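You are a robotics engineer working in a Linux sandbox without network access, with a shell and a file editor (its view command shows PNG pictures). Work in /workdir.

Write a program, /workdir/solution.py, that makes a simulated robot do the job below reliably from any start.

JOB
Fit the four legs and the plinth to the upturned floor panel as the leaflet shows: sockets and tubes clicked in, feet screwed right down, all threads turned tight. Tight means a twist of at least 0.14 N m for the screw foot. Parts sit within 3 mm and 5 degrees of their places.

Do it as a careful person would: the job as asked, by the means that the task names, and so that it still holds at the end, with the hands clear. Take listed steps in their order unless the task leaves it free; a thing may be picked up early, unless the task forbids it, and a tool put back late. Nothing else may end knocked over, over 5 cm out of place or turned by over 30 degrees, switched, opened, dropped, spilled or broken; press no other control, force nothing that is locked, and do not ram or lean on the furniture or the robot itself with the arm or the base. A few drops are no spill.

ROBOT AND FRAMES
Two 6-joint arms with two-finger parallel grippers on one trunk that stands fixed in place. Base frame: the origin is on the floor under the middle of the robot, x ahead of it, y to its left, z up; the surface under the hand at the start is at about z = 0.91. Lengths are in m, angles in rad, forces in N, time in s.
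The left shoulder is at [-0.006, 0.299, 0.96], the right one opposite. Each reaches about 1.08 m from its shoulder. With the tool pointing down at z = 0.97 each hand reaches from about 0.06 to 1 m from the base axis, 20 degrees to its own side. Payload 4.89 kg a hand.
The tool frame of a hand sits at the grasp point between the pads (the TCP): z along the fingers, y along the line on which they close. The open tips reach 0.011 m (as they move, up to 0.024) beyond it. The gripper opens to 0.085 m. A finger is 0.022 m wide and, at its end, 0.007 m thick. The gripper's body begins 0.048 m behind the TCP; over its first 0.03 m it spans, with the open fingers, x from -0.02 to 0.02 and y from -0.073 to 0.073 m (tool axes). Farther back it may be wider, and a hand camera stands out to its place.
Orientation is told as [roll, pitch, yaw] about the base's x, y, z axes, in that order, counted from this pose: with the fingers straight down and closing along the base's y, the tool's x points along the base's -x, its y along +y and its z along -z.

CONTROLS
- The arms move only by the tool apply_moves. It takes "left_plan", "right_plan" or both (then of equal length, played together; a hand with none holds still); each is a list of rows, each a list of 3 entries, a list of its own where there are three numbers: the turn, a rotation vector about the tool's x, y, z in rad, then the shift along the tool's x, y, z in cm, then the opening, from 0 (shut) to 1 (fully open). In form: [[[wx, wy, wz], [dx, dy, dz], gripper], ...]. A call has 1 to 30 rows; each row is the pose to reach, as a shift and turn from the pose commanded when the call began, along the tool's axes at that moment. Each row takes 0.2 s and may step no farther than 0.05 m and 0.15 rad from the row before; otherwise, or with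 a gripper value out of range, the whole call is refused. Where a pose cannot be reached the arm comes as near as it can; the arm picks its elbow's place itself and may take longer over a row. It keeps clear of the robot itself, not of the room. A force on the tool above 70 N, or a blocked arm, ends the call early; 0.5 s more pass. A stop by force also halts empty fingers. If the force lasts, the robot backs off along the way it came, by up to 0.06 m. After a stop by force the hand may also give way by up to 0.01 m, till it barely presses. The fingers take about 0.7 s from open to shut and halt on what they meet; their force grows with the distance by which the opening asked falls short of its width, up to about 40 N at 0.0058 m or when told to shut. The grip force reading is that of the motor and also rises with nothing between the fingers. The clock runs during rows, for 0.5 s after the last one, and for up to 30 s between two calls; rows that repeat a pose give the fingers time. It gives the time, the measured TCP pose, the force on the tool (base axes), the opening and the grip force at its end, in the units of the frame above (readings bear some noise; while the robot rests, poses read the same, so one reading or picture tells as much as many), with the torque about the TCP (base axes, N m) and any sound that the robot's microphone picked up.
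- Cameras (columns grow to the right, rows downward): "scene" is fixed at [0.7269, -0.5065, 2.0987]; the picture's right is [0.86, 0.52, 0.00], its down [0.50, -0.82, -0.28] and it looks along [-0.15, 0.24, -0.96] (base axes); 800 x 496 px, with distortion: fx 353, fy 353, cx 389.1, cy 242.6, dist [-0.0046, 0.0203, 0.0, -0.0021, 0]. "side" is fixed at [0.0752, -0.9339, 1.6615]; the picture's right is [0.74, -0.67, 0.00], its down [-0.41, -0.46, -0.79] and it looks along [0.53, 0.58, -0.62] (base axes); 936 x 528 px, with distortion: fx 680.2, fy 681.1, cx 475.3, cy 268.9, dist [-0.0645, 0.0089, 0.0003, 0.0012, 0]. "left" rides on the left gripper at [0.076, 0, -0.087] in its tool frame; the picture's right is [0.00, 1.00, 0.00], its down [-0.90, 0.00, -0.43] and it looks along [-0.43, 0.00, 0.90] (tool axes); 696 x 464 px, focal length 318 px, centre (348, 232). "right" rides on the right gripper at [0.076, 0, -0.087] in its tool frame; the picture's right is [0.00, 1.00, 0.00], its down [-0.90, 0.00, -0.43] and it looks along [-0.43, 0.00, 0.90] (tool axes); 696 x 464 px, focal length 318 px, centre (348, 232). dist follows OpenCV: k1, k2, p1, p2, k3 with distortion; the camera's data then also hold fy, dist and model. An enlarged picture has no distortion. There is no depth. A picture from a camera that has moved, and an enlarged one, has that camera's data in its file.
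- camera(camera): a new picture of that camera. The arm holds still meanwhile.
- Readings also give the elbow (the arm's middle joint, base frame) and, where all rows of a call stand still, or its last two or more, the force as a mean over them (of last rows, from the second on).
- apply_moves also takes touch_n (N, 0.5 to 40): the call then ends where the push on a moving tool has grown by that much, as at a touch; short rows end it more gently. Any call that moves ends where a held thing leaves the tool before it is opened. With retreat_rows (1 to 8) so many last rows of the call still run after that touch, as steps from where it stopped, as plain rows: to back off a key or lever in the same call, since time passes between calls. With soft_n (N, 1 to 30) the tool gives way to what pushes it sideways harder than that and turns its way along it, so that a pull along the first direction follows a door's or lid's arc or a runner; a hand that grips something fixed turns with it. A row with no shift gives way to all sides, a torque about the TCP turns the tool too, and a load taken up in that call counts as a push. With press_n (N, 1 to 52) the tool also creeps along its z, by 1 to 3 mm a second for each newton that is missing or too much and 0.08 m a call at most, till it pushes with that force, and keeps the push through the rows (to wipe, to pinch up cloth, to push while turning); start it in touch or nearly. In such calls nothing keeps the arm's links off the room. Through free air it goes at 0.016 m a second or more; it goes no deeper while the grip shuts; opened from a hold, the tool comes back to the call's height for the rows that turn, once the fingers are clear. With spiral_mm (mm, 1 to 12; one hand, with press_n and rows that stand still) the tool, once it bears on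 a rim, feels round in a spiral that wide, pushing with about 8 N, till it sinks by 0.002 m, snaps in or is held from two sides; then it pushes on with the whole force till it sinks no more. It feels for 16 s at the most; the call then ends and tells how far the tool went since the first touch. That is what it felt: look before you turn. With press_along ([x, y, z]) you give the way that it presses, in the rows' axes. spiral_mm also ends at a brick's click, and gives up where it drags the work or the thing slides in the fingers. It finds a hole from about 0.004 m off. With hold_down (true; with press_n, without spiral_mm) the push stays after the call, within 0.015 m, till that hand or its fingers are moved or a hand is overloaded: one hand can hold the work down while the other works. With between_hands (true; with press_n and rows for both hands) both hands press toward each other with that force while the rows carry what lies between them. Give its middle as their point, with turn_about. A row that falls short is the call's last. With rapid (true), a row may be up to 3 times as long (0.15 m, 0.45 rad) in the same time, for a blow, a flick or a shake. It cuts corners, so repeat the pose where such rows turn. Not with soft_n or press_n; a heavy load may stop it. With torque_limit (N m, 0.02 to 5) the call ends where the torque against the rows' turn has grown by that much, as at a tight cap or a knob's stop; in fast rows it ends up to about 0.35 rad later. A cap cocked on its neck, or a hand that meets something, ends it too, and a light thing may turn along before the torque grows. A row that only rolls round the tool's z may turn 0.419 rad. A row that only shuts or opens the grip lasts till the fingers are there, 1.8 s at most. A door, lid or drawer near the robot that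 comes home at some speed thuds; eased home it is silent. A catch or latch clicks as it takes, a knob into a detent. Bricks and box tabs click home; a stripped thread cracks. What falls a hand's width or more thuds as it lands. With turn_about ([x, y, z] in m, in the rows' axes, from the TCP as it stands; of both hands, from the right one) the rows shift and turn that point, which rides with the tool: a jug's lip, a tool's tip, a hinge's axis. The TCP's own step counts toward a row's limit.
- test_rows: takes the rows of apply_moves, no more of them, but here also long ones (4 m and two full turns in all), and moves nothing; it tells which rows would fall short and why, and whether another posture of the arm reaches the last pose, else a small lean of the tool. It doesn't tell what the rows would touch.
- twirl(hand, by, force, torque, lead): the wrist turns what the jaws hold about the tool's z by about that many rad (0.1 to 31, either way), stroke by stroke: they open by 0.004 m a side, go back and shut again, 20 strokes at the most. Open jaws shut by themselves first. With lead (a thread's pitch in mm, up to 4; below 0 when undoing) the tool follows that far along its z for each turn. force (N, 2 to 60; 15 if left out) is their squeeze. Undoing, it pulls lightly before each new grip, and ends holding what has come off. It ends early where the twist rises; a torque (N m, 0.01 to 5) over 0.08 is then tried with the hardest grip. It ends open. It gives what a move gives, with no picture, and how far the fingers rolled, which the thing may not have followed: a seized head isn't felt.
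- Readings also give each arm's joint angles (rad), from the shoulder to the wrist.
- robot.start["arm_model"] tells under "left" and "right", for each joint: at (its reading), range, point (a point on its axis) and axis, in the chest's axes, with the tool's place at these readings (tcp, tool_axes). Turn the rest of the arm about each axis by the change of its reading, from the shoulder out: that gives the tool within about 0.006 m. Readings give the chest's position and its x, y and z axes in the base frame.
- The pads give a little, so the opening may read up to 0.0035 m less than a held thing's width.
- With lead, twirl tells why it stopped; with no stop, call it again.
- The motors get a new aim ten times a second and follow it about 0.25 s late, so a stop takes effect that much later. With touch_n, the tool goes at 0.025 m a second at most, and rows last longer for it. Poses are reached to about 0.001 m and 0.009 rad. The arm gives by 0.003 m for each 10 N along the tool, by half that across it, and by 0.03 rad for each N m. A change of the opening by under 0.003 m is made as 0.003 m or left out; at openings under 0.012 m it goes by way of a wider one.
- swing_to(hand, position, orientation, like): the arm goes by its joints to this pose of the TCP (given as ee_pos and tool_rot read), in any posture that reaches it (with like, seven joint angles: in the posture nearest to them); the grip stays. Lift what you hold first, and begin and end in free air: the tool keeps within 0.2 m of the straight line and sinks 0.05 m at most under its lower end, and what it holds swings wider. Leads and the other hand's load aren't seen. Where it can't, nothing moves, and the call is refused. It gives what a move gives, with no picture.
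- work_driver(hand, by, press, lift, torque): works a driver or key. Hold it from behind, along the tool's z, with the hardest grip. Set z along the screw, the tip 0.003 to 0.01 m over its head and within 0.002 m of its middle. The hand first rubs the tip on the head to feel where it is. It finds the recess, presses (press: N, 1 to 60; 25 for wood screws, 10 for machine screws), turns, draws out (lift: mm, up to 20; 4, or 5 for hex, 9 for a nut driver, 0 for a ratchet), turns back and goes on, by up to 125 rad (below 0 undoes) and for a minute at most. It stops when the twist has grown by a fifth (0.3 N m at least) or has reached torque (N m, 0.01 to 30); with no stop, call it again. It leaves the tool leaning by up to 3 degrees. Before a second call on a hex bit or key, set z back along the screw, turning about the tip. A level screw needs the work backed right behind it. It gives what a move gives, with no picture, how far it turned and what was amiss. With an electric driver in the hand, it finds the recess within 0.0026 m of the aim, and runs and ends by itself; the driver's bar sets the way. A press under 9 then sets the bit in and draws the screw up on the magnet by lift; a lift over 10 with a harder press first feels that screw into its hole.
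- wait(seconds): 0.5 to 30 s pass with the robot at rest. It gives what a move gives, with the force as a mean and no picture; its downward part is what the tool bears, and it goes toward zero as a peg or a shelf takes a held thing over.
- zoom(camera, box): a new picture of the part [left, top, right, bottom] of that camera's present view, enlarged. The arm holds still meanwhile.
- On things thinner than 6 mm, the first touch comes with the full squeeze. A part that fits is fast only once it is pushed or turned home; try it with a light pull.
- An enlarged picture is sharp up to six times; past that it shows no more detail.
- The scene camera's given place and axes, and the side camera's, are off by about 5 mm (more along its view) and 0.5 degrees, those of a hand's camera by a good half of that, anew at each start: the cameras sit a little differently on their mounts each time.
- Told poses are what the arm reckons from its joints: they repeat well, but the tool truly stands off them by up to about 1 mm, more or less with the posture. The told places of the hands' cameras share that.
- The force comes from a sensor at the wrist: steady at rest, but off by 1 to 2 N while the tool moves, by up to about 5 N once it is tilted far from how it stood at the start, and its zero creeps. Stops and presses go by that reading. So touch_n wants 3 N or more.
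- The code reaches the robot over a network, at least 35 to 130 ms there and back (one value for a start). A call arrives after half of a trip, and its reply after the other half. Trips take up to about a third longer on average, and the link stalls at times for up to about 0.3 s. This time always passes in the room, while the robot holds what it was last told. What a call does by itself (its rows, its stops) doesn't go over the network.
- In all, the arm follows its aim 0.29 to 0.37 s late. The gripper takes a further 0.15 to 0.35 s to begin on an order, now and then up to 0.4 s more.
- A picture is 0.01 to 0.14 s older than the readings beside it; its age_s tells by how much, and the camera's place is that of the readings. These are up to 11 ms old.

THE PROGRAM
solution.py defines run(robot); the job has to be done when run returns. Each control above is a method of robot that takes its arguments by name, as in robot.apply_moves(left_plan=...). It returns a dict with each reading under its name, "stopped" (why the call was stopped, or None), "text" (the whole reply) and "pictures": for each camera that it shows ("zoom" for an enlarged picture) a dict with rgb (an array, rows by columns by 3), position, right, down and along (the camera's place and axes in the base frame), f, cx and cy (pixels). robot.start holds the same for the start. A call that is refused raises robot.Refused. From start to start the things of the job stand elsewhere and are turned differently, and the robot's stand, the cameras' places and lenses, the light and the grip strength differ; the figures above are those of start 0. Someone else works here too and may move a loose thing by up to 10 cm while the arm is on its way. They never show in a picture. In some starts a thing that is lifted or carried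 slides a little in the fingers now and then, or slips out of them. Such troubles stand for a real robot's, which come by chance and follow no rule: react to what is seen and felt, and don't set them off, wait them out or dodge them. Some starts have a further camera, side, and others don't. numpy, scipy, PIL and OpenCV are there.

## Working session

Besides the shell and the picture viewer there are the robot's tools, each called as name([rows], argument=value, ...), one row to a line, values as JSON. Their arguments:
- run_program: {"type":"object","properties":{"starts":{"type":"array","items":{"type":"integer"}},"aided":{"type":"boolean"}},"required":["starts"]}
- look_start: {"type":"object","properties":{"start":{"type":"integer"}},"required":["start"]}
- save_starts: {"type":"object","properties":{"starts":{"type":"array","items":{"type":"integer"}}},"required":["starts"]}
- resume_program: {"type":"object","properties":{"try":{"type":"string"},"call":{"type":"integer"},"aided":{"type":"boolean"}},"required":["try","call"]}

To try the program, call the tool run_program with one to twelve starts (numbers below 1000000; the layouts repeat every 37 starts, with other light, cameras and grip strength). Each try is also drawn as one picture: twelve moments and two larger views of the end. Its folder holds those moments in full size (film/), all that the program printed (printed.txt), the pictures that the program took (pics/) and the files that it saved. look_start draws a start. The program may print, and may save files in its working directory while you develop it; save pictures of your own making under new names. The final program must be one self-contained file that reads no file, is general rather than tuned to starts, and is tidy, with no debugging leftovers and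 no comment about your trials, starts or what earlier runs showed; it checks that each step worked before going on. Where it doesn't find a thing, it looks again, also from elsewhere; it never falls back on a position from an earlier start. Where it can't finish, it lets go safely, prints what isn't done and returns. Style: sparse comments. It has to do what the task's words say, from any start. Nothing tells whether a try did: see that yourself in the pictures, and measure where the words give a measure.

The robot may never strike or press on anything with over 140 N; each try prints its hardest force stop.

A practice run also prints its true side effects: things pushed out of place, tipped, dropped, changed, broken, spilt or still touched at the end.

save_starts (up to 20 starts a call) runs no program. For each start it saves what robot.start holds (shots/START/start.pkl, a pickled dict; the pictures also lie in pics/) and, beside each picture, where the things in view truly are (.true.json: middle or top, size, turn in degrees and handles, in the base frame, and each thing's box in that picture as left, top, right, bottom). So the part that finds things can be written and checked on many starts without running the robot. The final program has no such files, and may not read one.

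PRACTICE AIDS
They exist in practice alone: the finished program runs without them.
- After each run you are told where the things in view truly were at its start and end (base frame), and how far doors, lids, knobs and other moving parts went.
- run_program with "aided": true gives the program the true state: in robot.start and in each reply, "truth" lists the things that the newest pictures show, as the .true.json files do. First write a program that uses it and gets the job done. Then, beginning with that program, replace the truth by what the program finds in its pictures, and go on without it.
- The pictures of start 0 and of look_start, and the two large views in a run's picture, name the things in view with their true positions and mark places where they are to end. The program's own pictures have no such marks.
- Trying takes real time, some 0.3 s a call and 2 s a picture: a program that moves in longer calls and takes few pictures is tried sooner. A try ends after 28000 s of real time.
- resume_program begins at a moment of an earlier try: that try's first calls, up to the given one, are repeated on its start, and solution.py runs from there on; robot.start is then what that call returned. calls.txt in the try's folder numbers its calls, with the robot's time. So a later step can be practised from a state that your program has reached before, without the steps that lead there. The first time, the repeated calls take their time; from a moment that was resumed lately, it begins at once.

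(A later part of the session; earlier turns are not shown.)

```bash
cd /workdir && cat src/d_cell.py src/e_survey.py
```

```text
# ---------------------------------------------------------------- moving and looking

class Cell:
    """The robot and what is known of its surroundings."""

    def __init__(self, robot):
        self.robot = robot
        self.arms = [Arm(name, robot.start) for name in ('left', 'right')]
        self.fixed_cameras = [name for name in ('scene', 'side') if name in robot.start['pictures']]
        self.furniture = {SHELF.shape: SHELF}
        self.panel = self.plinth = None
        self.loose, self.disturbed, self.tried = [], [], []
        self.fitted = {shape: set() for shape in PARTS}
        self.secured = set()
        self.plinth_fitted = self.shifted = False
        self.sounds = ''

    def other(self, arm):
        return self.arms[arm is self.arms[0]]

    def seat(self, shape, hole):
        return self.panel @ pose(HOLES[hole] + SEAT[shape] * EZ)

    def legs(self, skip=()):
        return [Body(shape, self.seat(shape, hole)) for shape in PARTS for hole in self.fitted[shape]
                if (shape, hole) not in skip]

    def plinth_seat(self):
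        return self.panel @ along(EX, HOLES[0, 0])

    def plinth_bodies(self):
        T = self.plinth_seat() if self.plinth_fitted else self.plinth
        return [] if T is None else [Body(shape, T) for shape in PLINTH]

    def bodies(self, skip=()):
        if self.panel is None:
            return [SHELF, UNSEEN]
        known = list(self.furniture.values()) + [Body(PANEL, self.panel)] + self.legs(skip) + self.loose + self.plinth_bodies()
        return [b for b in known if b not in skip and b.shape not in skip]

    def play(self, plans, **options):
        """Runs tool poses for one or both arms; tells why they were stopped, if they were."""
        done, count = 0, len(next(iter(plans.values())))
        while done < count:
            changes = {arm: inv(arm.T) @ np.asarray(poses[done:done + 30]) for arm, poses in plans.items()}
            angles = np.max([norm(rotvec(c), axis=1) for c in changes.values()], 0)
            rows = max(1, np.argmax(np.r_[angles > 2.7, True]))
            arguments = {arm.name + '_plan': [[rotvec(T).tolist(), (100 * T[:3, 3]).tolist(), min(arm.opening / FULL_GAP, 1)]
                                              for T in c[:rows]] for arm, c in changes.items()}
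            try:
                reply = self.robot.apply_moves(**arguments, **options)
            except self.robot.Refused as refusal:
                raise Mishap(f'a move was refused: {refusal}')
            self.note(reply)
            if reply['stopped']:
                return reply['stopped']
            done += rows
        return None

    def note(self, reply):
        for arm in self.arms:
            arm.read(reply)
        self.sounds += ' '.join(text for text in reply['text'].splitlines() if 'heard' in text)

    def move(self, arm, T, step=0.04, **options):
        return self.play({arm: line(arm.T, T, step)}, **options)

    def reach(self, goals, force):
        """Moves hands straight to their goals, ready to stop at a touch; tells whether they got there."""
        for _ in range(2):
            count = max(len(line(arm.T, T, 0.01)) for arm, T in goals.items())
            self.play({arm: blend(arm.T, T, count) for arm, T in goals.items()}, touch_n=force)
            if all(norm((T - arm.T)[:3, 3]) < 0.004 for arm, T in goals.items()):
                return True
            log('short', *[1e3 * (T - arm.T)[:3, 3] for arm, T in goals.items()])
        return False

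    def grip(self, opening, *arms):
        for arm in arms:
            arm.opening = float(opening)
        self.play({arm: [arm.T] for arm in arms})

    def route(self, arm, goal, skip=()):
        bodies, bulk = self.bodies(skip), self.other(arm).bulk()
        gap = arm.gap if arm.load else max(arm.gap, arm.opening)

        def room(T):
            return arm.clearance(T, gap, bodies, bulk, arm.load)

        ends = np.array([arm.T, goal])
        margins = np.minimum(room(ends) - 0.002, 0.02)
        if margins[1] < -0.5:
            return None
        heights = (0, 0.05, 0.11, 0.18, 0.26)
        ways = [[arm.T] + [arm.raised(T, h) for T, h in zip(ends, pair) if h] + [goal]
                for pair in sorted(itertools.product(heights, heights), key=sum)]
        ways += [[arm.T, arm.raised(arm.T, h), pose((x, y * arm.side, 1.28), arm.rest[:3, :3]), arm.raised(goal, h), goal]
                 for h in (0.06, 0.15) for x, y in ((0.5, 0.3), (0.5, 0.05), (0.36, 0.56))]
        for wanted in (0.02, 0.008):
            for way in ways:
                T = arm.trace(way)
                away = norm(T[:, None, :3, 3] - ends[:, :3, 3], axis=2)
                if (room(T[1:]) >= np.minimum((margins + 0.15 * away).min(1), wanted)[1:]).all():
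                    return T[2::2]
        return None

    def travel(self, arm, goal, skip=()):
        for _ in range(4):
            rows = self.route(arm, goal, skip)
            if rows is None and self.clear_away(self.other(arm)):
                rows = self.route(arm, goal, skip)
            stopped = rows is not None and self.play({arm: rows})
            if stopped:
                raise Mishap(f'the {arm.name} hand was stopped on its way: {stopped}')
            if arm.is_at(goal):
                return
            if not self.make_way(arm):
                break
        raise Mishap(f'no free way for the {arm.name} hand')

    def make_way(self, arm):
        """Moves a hemmed-in hand a little in the direction that frees it most."""
        shifts = unit(grid([0, -1, 1], [0, -1, 1], [0, 1]))
        T = pose(shifts * np.array([0.015, 0.03, 0.06])[:, None, None]) @ arm.T
        room = arm.clearance(T, arm.gap, self.bodies(), self.other(arm).bulk(), arm.load)
        best = np.where(room.min(0) > room[0, 0] - 0.002, room.sum(0), -9).argmax()
        log('make way', shifts[best], 1e3 * room[:, best], 1e3 * room[0, 0])
        return best > 0 and not self.move(arm, T[-1, best], 0.02)

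    def clear_away(self, arm):
        if arm.load or norm(arm.T[:3, 3] - arm.rest[:3, 3]) < 0.02:
            return False
        for _ in range(3):
            rows = self.route(arm, arm.rest)
            if rows is not None and not self.play({arm: rows}) and norm(arm.T[:3, 3] - arm.rest[:3, 3]) < 0.02:
                return True
            if not self.make_way(arm):
                break
        return False

    def picture(self, arm):
        return Picture(self.robot.camera(camera=arm.name)['pictures'][arm.name], arm, self.other(arm))

    def overview(self):
        return [Picture(self.robot.camera(camera=name)['pictures'][name]) for name in self.fixed_cameras]

    def look(self, arm, target, offset, across=None, pitch=0.2):
        """A picture of the target from about that offset, its long side best along across."""
        inward = unit((arm.shoulder - target) * [1, 1, 0])
        g = grid(np.arange(0, 0.36, 0.03), [0, 0.04, 0.09, -0.04], np.arange(24) * np.pi / 12)
        eyes = target + offset + g[:, :1] * inward + g[:, 1:2] * EZ
        cameras = pose(eyes, axes(target - eyes, heading(g[:, 2]))) @ turn(EX, -pitch)
        tools = cameras @ inv(CAMERA)
        q, within = arm.solve(tools)
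        cost = 12 * (g[:, 0] + np.abs(g[:, 1])) + 0.25 * np.abs(q - arm.solve(arm.T)[0]).max(1) + 2 * (1 + tools[:, 2, 2])
        if across is not None:
            cost += 2 * (1 - np.abs(cameras[:, :3, 0] @ across))
        order = [i for i in np.argsort(cost) if within[i]]
        other = self.other(arm)
        room = arm.clearance(tools[order], max(arm.gap, arm.opening), self.bodies(), other.bulk(None if other.load else other.rest), arm.load)
        if not (room > 0.02).any():
            return None
        self.travel(arm, tools[order[np.argmax(room > 0.02)]])
        return self.picture(arm)

    def views(self, arm, target, offsets, **options):
        pictures = [self.look(arm, target, np.array(offset), **options) for offset in offsets]
        return [p for p in pictures if p]

    def watch(self, arm, points, side_on, hiding):
        """Two pictures from different sides of points that lie at the other hand."""
        target, other = points.mean(0), self.other(arm)
        g = grid(np.arange(24) * np.pi / 12, rad([42, 58]), [0.19, 0.26])
        eyes = target + g[:, 2:] * leaning(g[:, 1], g[:, 0])
        rays = (points + np.linspace(0.03, 0.9, 22)[:, None, None, None] * (eyes[:, None] - points)).reshape(-1, 3)
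        hand = other.balls(other.T, other.gap)[0]
        hand = hand[hand[:, 3] > 0.005]
        blocked = (norm(rays[:, None] - hand[:, :3], axis=2) < hand[:, 3] + 0.004).any(1)
        for body in hiding:
            blocked |= body.distance(rays) < 0.002
        hidden = blocked.reshape(22, len(eyes), -1).any(0).mean(1)
        i, roll = (grid(range(len(eyes)), np.arange(18) * np.pi / 9)).T
        i = i.astype(int)
        tools = pose(eyes[i], axes(target - eyes[i], heading(roll))) @ turn(EX, -0.2) @ inv(CAMERA)
        q, within = arm.solve(tools)
        cost = 5 * hidden[i] + 8 * g[i, 2] + 1 + tools[:, 2, 2] + np.where(within, 0, np.inf)
        cost[within] += np.where(arm.clearance(tools[within], max(arm.gap, arm.opening), self.bodies(), other.bulk()) > 0.018, 0, np.inf)
        bearing, pictures = heading(g[i, 0]), []
        liking = 2 * (1 - np.abs(bearing @ side_on))
        for _ in range(6):
            total = cost + liking + 0.3 * np.abs(q - arm.solve(arm.T)[0]).max(1)
            best = total.argmin()
            if total[best] == np.inf or len(pictures) == 2:
                break
            cost[i == i[best]] = np.inf
            if self.route(arm, tools[best]) is not None:
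                self.travel(arm, tools[best])
                pictures.append(self.picture(arm))
                liking = 3 * (bearing @ bearing[best]) ** 2
        self.clear_away(arm)
        return pictures

    def locate_panel(self):
        """Finds the panel and calibrates the hand cameras on it."""
        for arm in self.arms:
            self.clear_away(arm)
        middle = pose((0.68, 0, PANEL_Z))
        overview = self.overview()
        for attempt in range(3):
            pictures = self.views(self.arms[attempt % 2], middle[:3, 3], [(-0.2, 0, 0.45)], across=EY) if attempt else overview[:1]
            panel, score = find_panel(pictures, middle, 0.3, np.pi / 2)
            if score < 0.4:
                continue
            pictures = []
            for arm in self.arms:
                self.clear_away(self.other(arm))
                for azimuth, back, height in ((0, 0.2, 0.24), (0, 0.06, 0.30), (1.4, 0.08, 0.26), (-1.4, 0.08, 0.26)):
                    ahead = heading(azimuth * arm.side)
                    pictures += self.views(arm, panel[:3, 3] - 0.03 * EX, [height * EZ - back * ahead], across=np.cross(EZ, ahead), pitch=0.1)
            panel, _ = find_panel(pictures, panel, 0.03, 0.1)
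            panel = max((panel, panel @ turn(EZ, np.pi)), key=lambda T: blue_bar(pictures, T))
            panel, agreement = calibrate(pictures, panel)
            if agreement > 0.5:
                self.panel = panel
                self.furniture[LEAFLET] = Body(LEAFLET, find_leaflet(overview, panel))
                return
        raise Mishap('the panel was not found')


# ---------------------------------------------------------------- keeping track of things

class Surveyor(Cell):
    """Finds the things of the job and follows them when they move."""

    def arm_for(self, point):
        return self.arms[int(point[1] < 0)]

    def scenery(self, *skip):
        """All known bodies as they hide things in a picture, with what the hands hold."""
        held = [Body(b.shape, arm.T @ b.T) for arm in self.arms for b in arm.load if b not in skip]
        return self.bodies(skip + (SHELF,)) + held

    def ground_views(self, centre):
        arm = self.arm_for(centre)
        self.clear_away(self.other(arm))
        offsets = [(-0.17, 0, 0.33), (0, 0.15 * arm.side, 0.33), (0.12, 0, 0.33), (0, -0.17 * arm.side, 0.33)]
        return self.views(arm, centre * [1, 1, 0] + PANEL_Z * EZ, offsets, across=EX)

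    def plinth_views(self, arm, centre):
        self.clear_away(self.other(arm))
        return self.views(arm, centre, [(-0.28, 0.1 * arm.side, 0.28), (-0.05, 0.22 * arm.side, 0.3)])

    def take_stock(self):
        self.locate_panel()
        self.furniture[TRAY], self.shifted = UNSEEN, True
        self.survey()

    def survey(self):
        """Finds the tray, the plinth and the loose parts round the panel."""
        middle, sides, plinth_views = self.panel[:3, 3], [], []
        for arm in self.arms:
            sides.append(self.ground_views(middle + 0.35 * arm.side * EY))
            plinth_views += [] if self.plinth_fitted else self.plinth_views(arm, middle + [0.27, 0.04, 0.05])
        self.furniture[TRAY] = Body(TRAY, find_tray(sides[0] + sides[1], self.panel))
        if not self.plinth_fitted and self.spot_plinth(plinth_views, middle + 0.3 * EX, 0.22):
            self.furniture.setdefault(STAND, Body(STAND, self.plinth))
        for arm, pictures in zip(self.arms, sides):
            self.list_parts(pictures, middle + 0.38 * arm.side * EY)
        self.shifted = False

    def spot_plinth(self, pictures, centre, reach):
        others, agreement = self.scenery(*PLINTH), 0
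        if self.plinth is not None:
            plinth, agreement = fit_plinth(pictures, level(self.plinth), others)
        if agreement < 0.4:
            on_panel = Body(PANEL, self.panel).distance(np.array([(*centre[:2], PANEL_Z)]))[0] < 0.001
            plinth, agreement = find_plinth(pictures, centre, (PANEL_Z,) if on_panel else (TRAY_Z, TABLE_Z), reach, others)
        log('plinth', agreement, plinth[:3, 3], np.degrees(rotvec(plinth)), plinth=plinth)
        if agreement > 0.35:
            self.plinth = plinth
        return agreement > 0.35

    def list_parts(self, pictures, centre, half=(0.28, 0.21)):
        self.loose = [b for b in self.loose if (np.abs(b.middle - centre)[:2] > half).any()]
        for score, part in find_parts(pictures, centre, half, self.scenery()) if len(pictures) > 1 else ():
            if score > 0.7:
                part.score = score
                self.loose.append(part)
        ranked = sorted(self.loose, key=lambda b: -b.score)
        self.loose = [b for shape in PARTS for b in [b for b in ranked if b.shape is shape][:self.lacking(shape)]]
        log('listed', centre, found=[(b.shape.name, round(b.score, 2)) for b in self.loose])

    def lacking(self, shape):
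        return len(HOLES) - len(self.fitted[shape]) - sum(b.shape is shape for arm in self.arms for b in arm.load)

    def look_over(self, centre, half=(0.2, 0.2)):
        self.list_parts(self.ground_views(centre), centre, half)

    def update_stock(self, shape):
        """Looks again where something went amiss, and all over the table if no such part is known."""
        if self.disturbed:
            self.refind_panel()
        if self.shifted:
            self.survey()
        while self.disturbed:
            self.look_over(self.disturbed.pop())
        for x, y in ((0, 0.36), (0, -0.36), (0, 0), (0.3, 0.36), (0.3, -0.36), (0.3, 0), (0, -0.7)):
            if any(b.shape is shape for b in self.loose):
                return
            self.look_over(self.panel[:3, 3] + [x, y, 0], (0.28, 0.21))
        if not any(b.shape is shape for b in self.loose):
            raise Mishap(f'no {shape.name} was found')

    def doubt(self, part, why):
        self.disturbed.append(part.middle)
        return Mishap(f'a {part.shape.name} {why}')

    def inspect(self, arm, part):
        """Measures a loose part from nearby."""
        pictures = self.views(arm, part.middle, [(-0.1, 0, 0.18), (0, -0.11 * arm.side, 0.18)])
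        others = self.scenery(part)
        seen, agreement = fit_part(pictures, part, others)
        if part.shape is TUBE:
            ringed, clear = by_rings(pictures, seen, others)
            if clear > 0.03:
                seen, agreement = fit_part(pictures, ringed, others, (0.003, 0.002, 0.002))
        log('inspect', part.shape.name, agreement, 1e3 * (seen.middle - part.middle), body=seen)
        if agreement < 0.45:
            raise self.doubt(part, 'is no longer where it was')
        part.T = seen.T
        return pictures

    def follow_panel(self, pictures, *guesses):
        reaches = (0.014, 0.01) * bool(guesses) + (0.008, 0.005, 0.003, 0.002)
        panel, agreement = max((fit(pictures, [PANEL, BORES], T, (0.006, 0.006, 0, 0, 0, 0.02), self.scenery(PANEL, TRAY), reaches)
                                for T in (self.panel, *guesses)), key=lambda f: f[1])
        log('panel', agreement, 1e3 * (panel - self.panel)[:2, 3])
        if agreement > 0.45:
            self.panel = panel
        return agreement > 0.45

    def follow_leg(self, pictures, hole):
        """Shifts the panel to where the top of that leg is seen; gives how much too high this is, or None."""
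        self.follow_panel(pictures)
        stack = [shape for shape in PARTS if hole in self.fitted[shape]]
        shape, T = (stack[-1], self.seat(stack[-1], hole)) if stack else (BORE, self.panel @ pose(HOLES[hole]))
        others = self.scenery(PANEL, TRAY, *[(s, hole) for s in stack])
        seen, agreement = max((fit(pictures, [shape], along(EZ, height) @ T, (0.005, 0.005, 0.003 if shape is FOOT else 0.0007, 0, 0, 0),
                                   others, (0.008, 0.005, 0.003, 0.002, 0.0015))
                               for height in ((0, THREAD / 2, THREAD) if shape is FOOT else (0,))), key=lambda f: f[1])
        log('target', agreement, 1e3 * (seen - T)[:3, 3])
        if agreement < 0.35:
            return None
        self.panel = pose((seen - T)[:3, 3] * [1, 1, 0]) @ self.panel
        return (seen - T)[2, 3]

    def check_leg(self, hole):
        """Looks at a leg from two sides; gives the arm nearest to it and how much too high its top is."""
        for _ in range(2):
            top = self.seat(FOOT if hole in self.fitted[TUBE] else TUBE, hole)[:3, 3]
            arm = self.arm_for(top)
            self.clear_away(self.other(arm))
            height = self.follow_leg(self.views(arm, top + 0.02 * EZ, [(-0.16, 0, 0.16), (-0.02, 0.16 * arm.side, 0.16)]), hole)
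            if height is not None:
                return arm, height
            self.refind_panel()
        raise Mishap('a leg is not as it should be')

    def refind_panel(self):
        middle = self.panel[:3, 3]
        arm = next((a for a in (self.arm_for(middle), *self.arms) if not a.load), self.arms[0])
        self.clear_away(self.other(arm))
        pictures = self.views(arm, middle, [(-0.15, 0, 0.42), (0, 0.12 * arm.side, 0.40)], across=EY)
        before = self.panel
        if not self.follow_panel(pictures, find_panel(pictures, before, 0.12, 0.6)[0]):
            raise Mishap('the panel is not where it was')
        self.shifted |= norm(self.panel[:2, 3] - before[:2, 3]) > 0.01
```

```bash
cd /workdir && cat src/f_parts.py
```

```text
# ---------------------------------------------------------------- sockets, tubes and feet

TOP = pose(R=axes(-EZ, EX))
SPINS = turn(EZ, np.arange(24) * np.pi / 12)
GIVE = np.array([0.00015, 0.00015, 0.0003])
ENTRY = {SOCKET: 0.0105, TUBE: 0.0265, FOOT: 0.0205}
RESTING_TILTS = {SOCKET: (25, 100), TUBE: (0, 90), FOOT: (0, 78, 95)}


class Hold:
    """A round stretch of a part by which the pads can take it.

    A grip is a row of: lean, height and offset in the part's frame, spin about its axis,
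    spare opening, and sideways shift of the open hand.
    """

    def __init__(self, shape, width, low, high):
        self.shape, self.width, self.low, self.high = shape, width, low, high

    def tool(self, grips):
        return along(EZ, grips[..., 1]) @ along(EX, grips[..., 2]) @ turn(EY, grips[..., 0]) @ TOP

    def cost(self, grips):
        G, tip, length = self.tool(grips), tip_reach(self.width), self.high - self.low
        axis = place(inv(G), np.linspace(self.low, self.high, 60)[:, None] * EZ)
        held = (np.abs(axis[..., 0]) < 0.0095) & (np.abs(tip - 0.018 - axis[..., 2]) < 0.017)
        contact = held.mean(1) * length
        x, z = ((axis[..., i] * held).sum(1) / held.sum(1).clip(1) for i in (0, 2))
        balls = hand_balls(self.width + 0.004)
        room = (self.shape.distance(place(G, balls[:, :3])) - balls[:, 3]).min(1)
        cost = 60 * (0.022 - contact).clip(0) + 80 * np.abs(x) + 90 * (z - tip + 0.013).clip(0) + 400 * (z - tip + 0.004).clip(0)
        return np.where((contact > min(0.009, 0.8 * length)) & (np.abs(x) < 0.005) & (room > 0.0015), cost, np.inf)

    @cached_property
    def grips(self):
        heights = np.arange(self.low - 0.024, self.high + 0.024, 0.008 if self.shape is TUBE else 0.003)
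        grips = grid(rad(np.arange(-180, 180, 15)), heights, span(0.02, 0.004), [0], [0.016], [0])
        return grips[self.cost(grips) < np.inf]


HOLD = {SOCKET: Hold(SOCKET, 0.0415, 0.018, 0.043), TUBE: Hold(TUBE, 0.031, 0.045, 0.114), FOOT: Hold(FOOT, 0.048, 0.037, 0.051)}
SPARE_HOLD = {SOCKET: Hold(SOCKET, 0.056, 0.012, 0.017), TUBE: Hold(TUBE, 0.031, 0.012, 0.114), FOOT: Hold(FOOT, 0.034, 0.02, 0.037)}


def strain(arm, T):
    """How near the joints come to their ends."""
    q = arm.solve(T)[0]
    return (1 - np.minimum(q - JOINT_LOW, JOINT_HIGH - q) / 0.4).clip(0).sum(-1)


class Fitter(Surveyor):
    """Picks up parts and sets them in."""

    def room(self, arm, T, gap, skip=(), load=()):
        other = self.other(arm)
        return arm.clearance(T, gap, self.bodies(skip), other.bulk(None if other.load else other.rest), load)

    def placing(self, arm, held, width, targets, margin=0.0):
        """The best of the target poses for a held part, and its cost."""
        T = targets @ inv(held.T)
        room = self.room(arm, T, width + 0.016)
        good = room > margin
        for way, load in ((T[good] @ along(EZ, -0.05), ()), (along(EZ, 0.06) @ T[good], [held])):
            room[good] = np.minimum(room[good], self.room(arm, way, width + 0.016, load=load))
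        wrist = np.abs(arm.solve(T)[0][:, 4:] - [np.pi / 2, 0]).sum(1)
        cost = strain(arm, T) + 60 * (0.015 - room).clip(0) + 0.15 * wrist + 0.4 * np.arccos(-T[:, 2, 2].clip(-1, 1))
        cost[(room <= margin) | (T[:, 2, 2] > 0.3 - 60 * margin)] = np.inf
        return targets[cost.argmin()], cost.min()

    def picking(self, arm, part, hold, grips, crowding=True):
        """The tool poses for these grips, and their cost."""
        T = part.T @ turn(EZ, grips[:, 3]) @ hold.tool(grips) @ along(EY, grips[:, 5])
        play = grips[:, 4] / 2 - np.abs(grips[:, 5])
        cost = (0.6 * np.arccos(-T[:, 2, 2].clip(-1, 1)) + 1.5 * np.abs(T[:, 2, 1]) + strain(arm, T)
                + 80 * (0.009 - play).clip(0) + 600 * (0.003 - play).clip(0) + 60 * np.abs(grips[:, 5]))
        cost[(T[:, 2, 2] > -0.3) | ~arm.solve(T)[1] | ~arm.solve(along(EZ, 0.05) @ T)[1]] = np.inf
        for failed in self.tried:
            cost += 1.5 * np.exp(-norm(T[:, :3, 3] - failed[:3, 3], axis=1) / 0.03 - norm(T[:, :3, :3] - failed[:3, :3], axis=(1, 2)))
        for spare in np.unique(grips[:, 4]) if crowding else ():
            i = np.flatnonzero((grips[:, 4] == spare) & (cost < np.inf))
            room = np.min([self.room(arm, T[i] @ along(EZ, -back), hold.width + gap, [part]) - 0.03 * back
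                           for back, gap in ((0, 0), (0, spare), (0.015, spare), (0.05, spare))], 0)
            cost[i] += 200 * (0.006 - room).clip(0) + 1500 * (0.001 - room).clip(0)
        return T, cost

    def plan_pick(self, arm, part, hole):
        """The best grip by which the part can be taken and then set in or laid down, and its cost."""
        hold, targets = self.hold_and_targets(part.shape, hole)
        usable = hold.grips[(targets @ hold.tool(hold.grips)[:, None])[..., 2, 2].min(1) < 0.1]
        grips = (usable[:, None] + np.arange(24)[:, None] * np.pi / 12 * np.eye(6)[3]).reshape(-1, 6)
        firmness = np.repeat(hold.cost(usable), 24)
        bound = firmness + self.picking(arm, part, hold, grips, crowding=False)[1]
        kinds = np.rint(grips[:, 0] / rad(15)) + 100 * np.rint(grips[:, 1] / 0.024)

        def placing_cost(grip):
            return self.placing(arm, Body(part.shape, inv(hold.tool(grip))), hold.width, targets, 0.003)[1]

        starts, least, order = {}, np.inf, np.argsort(bound)
        while len(order) and bound[order[0]] < min(least + 0.5, 8):
            batch, order = order[:300], order[300:]
            cost = firmness[batch] + self.picking(arm, part, hold, grips[batch])[1]
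            for i, own in zip(batch[np.argsort(cost)], np.sort(cost)):
                total, later, _ = starts.get(kinds[i], (np.inf, 0, None))
                if own < least + 4 and own + later < total:
                    later = placing_cost(grips[i])
                    starts[kinds[i]], least = (own + later, later, grips[i]), min(least, own + later)
            order = order[~np.isin(kinds[order], [kind for kind, start in starts.items() if start[1] == np.inf])]
        best, random = (None, np.inf), np.random.default_rng(0)
        for total, later, grip in sorted(starts.values(), key=lambda start: start[0])[:3]:
            best = min(best, (grip, total), key=lambda plan: plan[1])
            for scale in (1, 0.6, 0.3) if 1.2 < total < best[1] + 4 else ():
                tries = grip + scale * random.normal(size=(70, 6)) * [0.04, 0.002, 0.0015, 0.08, 0.006, 0.0015]
                tries[:, 4] = (tries[:, 4] / 0.004).round().clip(1, 5) * 0.004
                tries[0] = grip
                costs = hold.cost(tries) + self.picking(arm, part, hold, tries)[1] + later
                grip = tries[costs.argmin()]
                best = min(best, (grip, costs.min() - later + placing_cost(grip)), key=lambda plan: plan[1])
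        return best

    def seats(self, shape, hole):
        return self.seat(shape, hole) @ SPINS

    def resting_places(self, shape, tilts):
        """Poses of the part lying or standing on the middle of the panel, or between the tray's holders."""
        spots = place(self.panel, grid([-0.03], [0, 0.05, -0.05], [0]))
        if shape is not TUBE:
            spots = np.r_[spots, place(self.furniture[TRAY].T, grid([0.055, -0.03], [0.305, -0.305], [0]))]
        g = grid(np.arange(12) * np.pi / 6, rad(np.r_[tilts, np.negative(tilts)]))
        T = turn(EZ, g[:, 0]) @ turn(EY, g[:, 1]) @ pose(-shape.middle)
        T = (pose(spots)[:, None] @ along(EZ, -place(T, shape.corners)[..., 2].min(1)) @ T).reshape(-1, 4, 4)
        balls = place(T, shape.balls[:, :3])
        return T[np.min([b.distance(balls).min(1) for b in self.loose + self.legs() + self.plinth_bodies() + [SHELF]], 0) > 0.022]

    def hold_and_targets(self, shape, hole):
        if hole is None:
            return SPARE_HOLD[shape], self.resting_places(shape, RESTING_TILTS[shape][1:])
        return HOLD[shape], self.seats(shape, hole)

    def choose(self, shape):
        """The next part, its arm and its hole; no hole where it has to be laid down first."""
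        parts = [b for b in self.loose if b.shape is shape]
        holes = [h for h in range(len(HOLES)) if h not in self.fitted[shape]]
        options = []
        for extra, own, rank in ((0, True, 0), (0.5, True, 1), (1, False, 0), (1.5, False, 1), (2, True, None), (3, False, None)):
            for part in parts:
                arm = self.arm_for(part.middle) if own else self.other(self.arm_for(part.middle))
                ranked = sorted(holes, key=lambda h: -self.seat(shape, h)[:2, 3] @ [0.5, arm.side])
                if rank is None or rank < len(holes):
                    hole = None if rank is None else ranked[rank]
                    options.append((self.plan_pick(arm, part, hole)[1] + extra, part, arm, hole))
                    if options[-1][0] < 2.5:
                        break
            if min(option[0] for option in options) < 4.5 + extra:
                break
        cost, part, arm, hole = min(options, key=lambda option: option[0])
        if cost > 16:
            raise self.doubt(part, 'cannot be gripped')
        return part, arm, hole

    def pick(self, arm, part, hole):
        shape = part.shape
        self.clear_away(self.other(arm))
        pictures = self.inspect(arm, part)
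        grip, cost = self.plan_pick(arm, part, hole)
        if cost > 14:
            raise Mishap(f'a {shape.name} cannot be gripped as it lies')
        hold = self.hold_and_targets(shape, hole)[0]
        T = self.picking(arm, part, hold, grip[None], crowding=False)[0][0]
        log('plan', cost, np.degrees(np.arccos(-T[2, 2])), np.degrees(grip[0]), 1e3 * grip[[1, 2, 4, 5]])
        arm.opening = hold.width + grip[4]
        self.travel(arm, T @ along(EZ, -0.05))
        picture = self.picture(arm)
        seen, agreement = fit_part([picture], part, self.scenery(part), (0.004, 0.003, 0.002))
        shift = norm(np.cross(seen.middle - part.middle, unit(part.middle - picture.eye)))
        log('before', agreement, 1e3 * shift)
        self.tried.append(T)
        if agreement < 0.4 or shift > 0.009:
            raise self.doubt(part, 'is not where it was')
        if shift > 0.002:
            T = fit_part(pictures + [picture] * 2, part, self.scenery(part), (0.005, 0.003, 0.002))[0].T @ inv(part.T) @ T
        if not self.reach({arm: T}, 6):
            raise self.doubt(part, 'could not be reached')
        if (arm.T - T)[2, 3] > 0.0015:
            self.move(arm, along(EZ, 0.001) @ arm.T)
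        self.grip(0, arm)
        log('gripped', 1e3 * arm.gap)
        if abs(arm.gap - hold.width) > 0.004:
            raise self.doubt(part, 'was not gripped')
        self.loose.remove(part)
        self.tried.pop()
        arm.load, arm.width = [Body(shape, inv(hold.tool(grip)))], hold.width
        self.move(arm, along(EZ, 0.05) @ arm.T, 0.02)
        self.check_load(arm)

    def check_load(self, arm):
        if arm.load and not arm.holds:
            name, arm.load = arm.load[0].shape.name, []
            self.disturbed.append(arm.T[:3, 3])
            raise Mishap(f'a {name} slipped from the fingers')

    def measure_load(self, arm, pictures):
        """Finds how the part sits between the pads, where it can only slide and swivel."""
        held = arm.load[0]
        others, spread = self.scenery(held, PANEL, TRAY), (0.005, 0.002, 0.005, 0.005, 0.15, 0.005)
        fits = [fit(pictures, [held.shape], arm.T @ turn(EY, swivel) @ held.T, spread, others, (0.008, 0.005, 0.003, 0.002, 0.0015), arm.T)
                for swivel in (0, 0.15, -0.15, 0.4, -0.4)]
        T, agreement = max(fits, key=lambda f: f[1])
        change = inv(arm.T) @ T @ inv(held.T)
        log('in hand', agreement, 1e3 * change[:3, 3], np.degrees(rotvec(change)), body=Body(held.shape, T))
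        if agreement > 0.35:
            held.T = inv(arm.T) @ T
        return agreement > 0.35

    def line_up(self, arm, hole):
        """Brings the held part over its hole, watched by the other hand; gives the pose in which it is seated."""
        held = arm.load[0]
        entry, hover = ENTRY[held.shape], 0.036 if held.shape is SOCKET else 0.02
        for _ in range(3):
            seat, cost = self.placing(arm, held, arm.width, self.seats(held.shape, hole))
            if cost == np.inf:
                raise Mishap(f'the {held.shape.name} cannot be set in as it is held')
            spin, before, T = inv(self.seat(held.shape, hole)) @ seat, held.T, seat @ inv(held.T)
            self.travel(arm, along(EZ, entry + hover) @ T)
            self.check_load(arm)
            points = seat[:3, 3] + (entry + np.array([0, hover + 0.005, hover + 0.03]))[:, None, None] * EZ + 0.015 * heading(np.arange(4) * np.pi / 2)
            hiding = self.legs([(shape, hole) for shape in PARTS]) + self.plinth_bodies()[:1]
            pictures = self.watch(self.other(arm), points.reshape(-1, 3), T[:3, 1], hiding)
            measured = self.measure_load(arm, pictures)
            height = self.follow_leg(pictures, hole)
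            self.check_load(arm)
            if height is None:
                self.refind_panel()
            elif measured and norm(rotvec(inv(before) @ held.T)) < 0.2:
                seat = along(EZ, height) @ self.seat(held.shape, hole) @ spin
                self.move(arm, along(EZ, entry + 0.008) @ seat @ inv(held.T), 0.015)
                return seat
        raise Mishap(f'the {held.shape.name} cannot be lined up with its hole')

    def insert(self, arm, hole):
        """Lowers the held part into its hole until it stands there; gives the force reading in free air."""
        held = arm.load[0]
        entry, bottom = ENTRY[held.shape], THREAD * (held.shape is FOOT)
        for _ in range(3):
            seat, free = self.line_up(arm, hole), arm.force
            for force in (4, 10, None):
                if force:
                    self.move(arm, along(EZ, bottom - 0.004) @ seat @ inv(held.T), 0.002, touch_n=force)
                else:
                    self.play({arm: [arm.T] * 3}, press_n=10, spiral_mm=4, press_along=(-arm.T[2, :3]).tolist())
                self.check_load(arm)
                offset = (arm.T @ held.T - seat)[:3, 3]
                log('lowered', str(force), 1e3 * offset, arm.force - free)
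                if offset[2] < (bottom + 0.004 if force == 4 else entry - 0.005):
                    self.panel = pose(offset * [1, 1, 0]) @ self.panel
                    return free
            self.move(arm, along(EZ, 0.02) @ arm.T)
        raise Mishap(f'the {held.shape.name} does not go into its hole')

    def bear(self, arm, force, free, extra=0.0):
        """Moves by the arm's give so that it presses down with that force; free is the reading in free air."""
        R = arm.T[:3, :3]
        change = -(force - (arm.force - free)[2]) * EZ
        self.move(arm, pose(R @ (GIVE * (R.T @ change)) - extra * EZ) @ arm.T, 0.003)

    def click(self, arm, free, forces):
        """Presses down harder and harder until a snap is heard, and lets up."""
        self.sounds = ''
        for force in forces:
            self.bear(arm, force, free, 0.001)
            log('press', force, arm.force - free, 1e3 * arm.T[2, 3], sounds=self.sounds)
            if 'snap' in self.sounds:
                break
        self.bear(arm, 1, free)
        return 'snap' in self.sounds

    def let_go(self, arm):
        arm.load = []
        self.grip(arm.gap + 0.016, arm)
        self.move(arm, arm.T @ along(EZ, -0.05), 0.025)

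    def press_home(self, shape, hole):
        """Presses a part that stands in its hole down by its rim, with the fingertips."""
        gap = HOLD[shape].width - 0.010
        arm = self.check_leg(hole)[0]
        tilts = rad(np.array([0, 10, -10, 20, -20]))
        T = self.seats(shape, hole) @ along(EZ, shape.height) @ (turn(EY, tilts) @ TOP @ along(EZ, -tip_reach(gap)))[:, None]
        hover = along(EZ, 0.012) @ T
        cost = np.where(np.minimum(self.room(arm, hover, gap), self.room(arm, T, gap, [(shape, hole)])) > 0.003,
                        strain(arm, hover) + 3 * np.abs(tilts)[:, None] + 0.1 * np.abs(arm.solve(T)[0][..., 5]), np.inf)
        if cost.min() == np.inf:
            return False
        best = np.unravel_index(cost.argmin(), cost.shape)
        arm.opening = gap
        self.travel(arm, hover[best])
        free = arm.force
        self.move(arm, along(EZ, -0.004) @ T[best], 0.003, touch_n=5)
        clicked = self.click(arm, free, (45, 60, 60))
        low = (arm.T - T[best])[2, 3] < 0.0015 + 0.011 * abs(np.sin(tilts[best[0]]))
        log('pressed home', 1e3 * (arm.T - T[best])[2, 3])
        self.move(arm, along(EZ, 0.04) @ arm.T)
        return clicked or low

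    def lay_down(self, arm):
        held = arm.load[0]
        self.clear_away(self.other(arm))
        places = self.resting_places(held.shape, RESTING_TILTS[held.shape])
        for height in (0, 0.008, 0.02):
            target, cost = self.placing(arm, held, arm.width, along(EZ, height) @ places)
            if cost < np.inf:
                break
        else:
            raise Mishap(f'there is no place to lay the {held.shape.name} down')
        self.travel(arm, along(EZ, 0.03) @ target @ inv(held.T))
        self.check_load(arm)
        self.move(arm, along(EZ, -0.004 - height) @ target @ inv(held.T), 0.003, touch_n=3)
        self.let_go(arm)
        self.disturbed.append(target[:3, 3])

    def fit_next(self, shape):
        """Takes a part of that shape to a free hole."""
        self.update_stock(shape)
        part, arm, hole = self.choose(shape)
        self.pick(arm, part, hole)
        if hole is None:
            return self.lay_down(arm)
        free = self.insert(arm, hole)
        if shape is not FOOT and self.click(arm, free, (32, 48, 50)):
            self.secured.add((shape, hole))
        self.fitted[shape].add(hole)
        self.let_go(arm)
```

```bash
cd /workdir && cat src/g_feet.py src/z_job.py
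```

```text
# ---------------------------------------------------------------- screwing the feet down

TIGHT = 0.22
FOOT_LEANS, SPIN_STEP, NIP_STEPS = rad([0, -12, 12, -24, 24, -36, 36, -48, 48]), np.pi / 32, 6


class Screwer(Fitter):
    """Screws feet down with one hand and tightens them while the other holds the tube."""

    def foot_grips(self, arm, hole, bulk=None, height=0.0):
        """Tool poses round a foot, by lean and clockwise spin, and which of them are free."""
        spins = self.seat(FOOT, hole) @ turn(EZ, -np.arange(64) * SPIN_STEP) @ along(EZ, 0.044 + height)
        T = spins @ (turn(EY, FOOT_LEANS) @ TOP @ along(EZ, -0.011))[:, None]
        free = arm.clearance(T, HOLD[FOOT].width + 0.016, self.bodies([(FOOT, hole)]), bulk) > 0.003
        return T, free & arm.solve(T @ along(EZ, -0.035))[1] & (np.abs(arm.solve(T)[0][..., 5]) < 2.9)

    def stroke(self, arm, hole, height):
        """Where a long free turn of the hand round a foot begins, and its angle."""
        T, free = self.foot_grips(arm, hole, self.other(arm).bulk(), height)
        angles = (np.cumprod([np.roll(free, -k, 1) for k in range(64)], 0).sum(0) - 2) * SPIN_STEP
        best = np.unravel_index((angles - 2.5 * np.abs(FOOT_LEANS)[:, None]).argmax(), free.shape)
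        return np.roll(T, -1, 1)[best], angles[best]

    def take(self, arm, T, width, back=0.035):
        """Comes up to a fitted part with open fingers."""
        arm.opening = width + 0.016
        self.travel(arm, T @ along(EZ, -back))
        if not self.reach({arm: T}, 6):
            raise Mishap(f'the {arm.name} hand met something at a leg')

    def squeeze(self, arm, width):
        self.grip(0, arm)
        if abs(arm.gap - width) > 0.004:
            raise Mishap(f'the {arm.name} hand did not grip the leg')

    def round_foot(self, hole, T, angle, step, lead=PITCH):
        seat = self.seat(FOOT, hole)
        angles = np.linspace(0, angle, int(np.ceil(angle / step)) + 1)
        return seat @ turn(EZ, -angles) @ along(EZ, -lead * angles / (2 * np.pi)) @ inv(seat) @ T

    def twist(self, arm, hole):
        return (arm.torque + np.cross((arm.T - self.seat(FOOT, hole))[:3, 3], arm.force))[2]

    def nip(self, arm, hole, free):
        """Turns the gripped foot on in small steps and lets go; tells whether it was tight."""
        for _ in range(9):
            self.play({arm: self.round_foot(hole, arm.T, 0.02, 0.02, 0)[1:]})
            twist = self.twist(arm, hole)
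            log('nip', twist - free)
            if twist - free > TIGHT + 0.03:
                break
        self.grip(HOLD[FOOT].width + 0.014, arm)
        log('twist', twist - self.twist(arm, hole))
        return twist - self.twist(arm, hole) > TIGHT

    def run_down(self, arm, hole, height):
        """Turns a foot that stands that much too high until it is down."""
        width = HOLD[FOOT].width
        start, angle = self.stroke(arm, hole, height)
        if angle < 1:
            raise Mishap('there is no room to turn a foot')
        log('stroke', angle, np.degrees(np.arccos(-start[2, 2] * 0.99999)), 1e3 * height)
        self.take(arm, start, width)
        needed = 2 * np.pi * height / PITCH + 1
        strokes = int(np.ceil(needed / angle))
        for done in np.arange(strokes) * needed / strokes:
            rows = self.round_foot(hole, along(EZ, -done * PITCH / (2 * np.pi)) @ start, needed / strokes, 0.25 if start[2, 2] < -0.999 else 0.15)
            if done:
                self.travel_round(arm, hole, rows[0])
            self.squeeze(arm, width)
            stopped = self.play({arm: rows[1:]}, rapid=True, torque_limit=0.35)
            log('turned', needed / strokes, arm.force, stopped=stopped and stopped[:40])
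            self.grip(width + 0.014, arm)
            if stopped:
                break
        self.move(arm, arm.T @ along(EZ, -0.035))

    def travel_round(self, arm, hole, T):
        """Turns the open hand back round the foot to that pose."""
        change = T @ inv(arm.T)
        angle = np.arctan2(change[1, 0], change[0, 0]) % (2 * np.pi)
        self.play({arm: self.round_foot(hole, T, angle, 0.35 if T[2, 2] < -0.999 else 0.15, 0)[::-1]}, rapid=True)

    def plan_tightening(self, hole):
        """The arm that holds the tube and its pose, and where the other's short stroke begins."""
        hold, best = HOLD[TUBE], (np.inf,)
        grips = grid(rad([-90, -80, -70, -60, 60, 70, 80, 90]), [0.072, 0.089, 0.097], [0], np.arange(36) * np.pi / 18, [0], [0])
        T = self.seat(TUBE, hole) @ turn(EZ, grips[:, 3]) @ hold.tool(grips) @ along(EZ, -0.011)
        for holder in self.arms:
            arm = self.other(holder)
            strokes, free = self.foot_grips(arm, hole)
            balls = np.concatenate(arm.balls(strokes[free], HOLD[FOOT].width + 0.016), 1)
            balls = balls[:, balls[..., 3].max(0, initial=0) > 0.005] * PADDING
            effort = np.where(free, strain(arm, strokes) + 1.5 * np.abs(FOOT_LEANS)[:, None], np.inf)
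            room = np.min([self.room(holder, T @ along(EZ, -back), hold.width + spare, [(TUBE, hole)])
                           for back, spare in ((0, 0), (0, 0.016), (0.025, 0.016), (0.05, 0.016))], 0)
            cost = np.where(room > 0.003, strain(holder, T) + 100 * (0.009 - room).clip(0), np.inf)
            for i in np.argsort(cost):
                if cost[i] + effort.min() >= best[0] - 0.1:
                    break
                gaps = ball_gap(balls, np.concatenate(holder.balls(T[i], hold.width + 0.016))[None] * PADDING)
                total = effort.copy()
                total[free] += np.where(gaps > 0.008, 100 * (0.03 - gaps).clip(0), np.inf)
                total = np.max([np.roll(total, -k, 1) for k in range(NIP_STEPS)], 0)
                if cost[i] + total.min() < best[0]:
                    best = cost[i] + total.min(), holder, T[i], strokes[np.unravel_index(total.argmin(), free.shape)]
        if best[0] == np.inf:
            raise Mishap('there is no room for both hands at a leg')
        return best[1:]

    def tighten(self, hole):
        holder, T, start = self.plan_tightening(hole)
        arm, width = self.other(holder), HOLD[FOOT].width
        log('tighten', np.degrees(np.arccos(-start[2, 2] * 0.99999)), np.degrees(np.arccos(-T[2, 2])), holder=holder.name)
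        self.clear_away(arm)
        self.take(holder, T, HOLD[TUBE].width, 0.05)
        self.squeeze(holder, HOLD[TUBE].width)
        self.take(arm, start, width)
        rows, tight = self.round_foot(hole, start, 0.3, 0.03, 0), False
        for _ in range(16):
            free = self.twist(arm, hole)
            self.squeeze(arm, width)
            stopped = self.play({arm: rows[1:]}, torque_limit=0.12)
            log('held turn', np.degrees(rotvec(inv(start) @ arm.T)), stopped=stopped and stopped[:40])
            if stopped and self.nip(arm, hole, free):
                tight = True
                break
            self.grip(width + 0.014, arm)
            self.move(arm, start)
        self.grip(HOLD[TUBE].width + 0.016, holder)
        self.move(arm, arm.T @ along(EZ, -0.035))
        self.clear_away(arm)
        self.move(holder, holder.T @ along(EZ, -0.05))
        return tight

    def screw_down(self, hole):
        for _ in range(3):
            arm, height = self.check_leg(hole)
            if height < 0.0012:
                break
            self.run_down(arm, hole, min(height + 0.001, THREAD))
        if not self.tighten(hole) or self.check_leg(hole)[1] > 0.0025:
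            raise Mishap('a foot is not yet down and tight')
        self.secured.add((FOOT, hole))

# ---------------------------------------------------------------- the job

class Job(Carrier):

    def recover(self):
        """Gets the hands free and away from the work after a mishap."""
        for arm in self.arms:
            if arm.load and not arm.holds:
                arm.load = []
                self.disturbed.append(arm.T[:3, 3])
            if not arm.load and arm.opening == 0:
                self.grip(arm.gap + 0.014, arm)
        for arm in self.arms:
            if arm.T[2, 3] < 1.15:
                self.move(arm, along(EZ, 0.05) @ arm.T if arm.load else arm.T @ along(EZ, -0.04), 0.01, touch_n=15)

    def persist(self, step, done, mishaps):
        for _ in range(4 * mishaps):
            if done():
                return
            try:
                step()
            except Mishap as mishap:
                print(f'Trying again: {mishap}.')
                self.recover()
                mishaps -= 1
                if not mishaps:
                    break
        if not done():
            raise Mishap('too many tries')

    def advance(self, shape):
        for arm in self.arms:
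            if arm.load:
                return self.lay_down(arm)
        standing = [hole for hole in self.fitted[shape] if (shape, hole) not in self.secured]
        if not standing:
            self.fit_next(shape)
        elif shape is FOOT:
            self.screw_down(standing[0])
        elif self.press_home(shape, standing[0]):
            self.secured.add((shape, standing[0]))

    def fit_all(self, shape):
        self.persist(lambda: self.advance(shape), lambda: all((shape, h) in self.secured for h in range(len(HOLES))), 10)

    def finish(self):
        """Lays down what is held, takes the hands away and tells what is not done."""
        for arm in self.arms:
            with contextlib.suppress(Mishap):
                if arm.load:
                    self.lay_down(arm)
            with contextlib.suppress(Mishap):
                self.clear_away(arm)
        undone = [f'{shape.name} {hole + 1}' for shape in PARTS for hole in range(len(HOLES)) if (shape, hole) not in self.secured]
        undone += [] if self.plinth_fitted else ['plinth']
        print('Not done: ' + ', '.join(undone) + '.' if undone else 'All parts are fitted.')


def run(robot):
    job = Job(robot)
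    try:
        job.persist(job.take_stock, lambda: job.panel is not None and not job.shifted, 3)
        job.fit_all(SOCKET)
        job.fit_all(TUBE)
        job.persist(job.advance_plinth, lambda: job.plinth_fitted, 6)
        job.fit_all(FOOT)
    except Mishap as mishap:
        print(f'Giving up: {mishap}.')
    job.finish()
```

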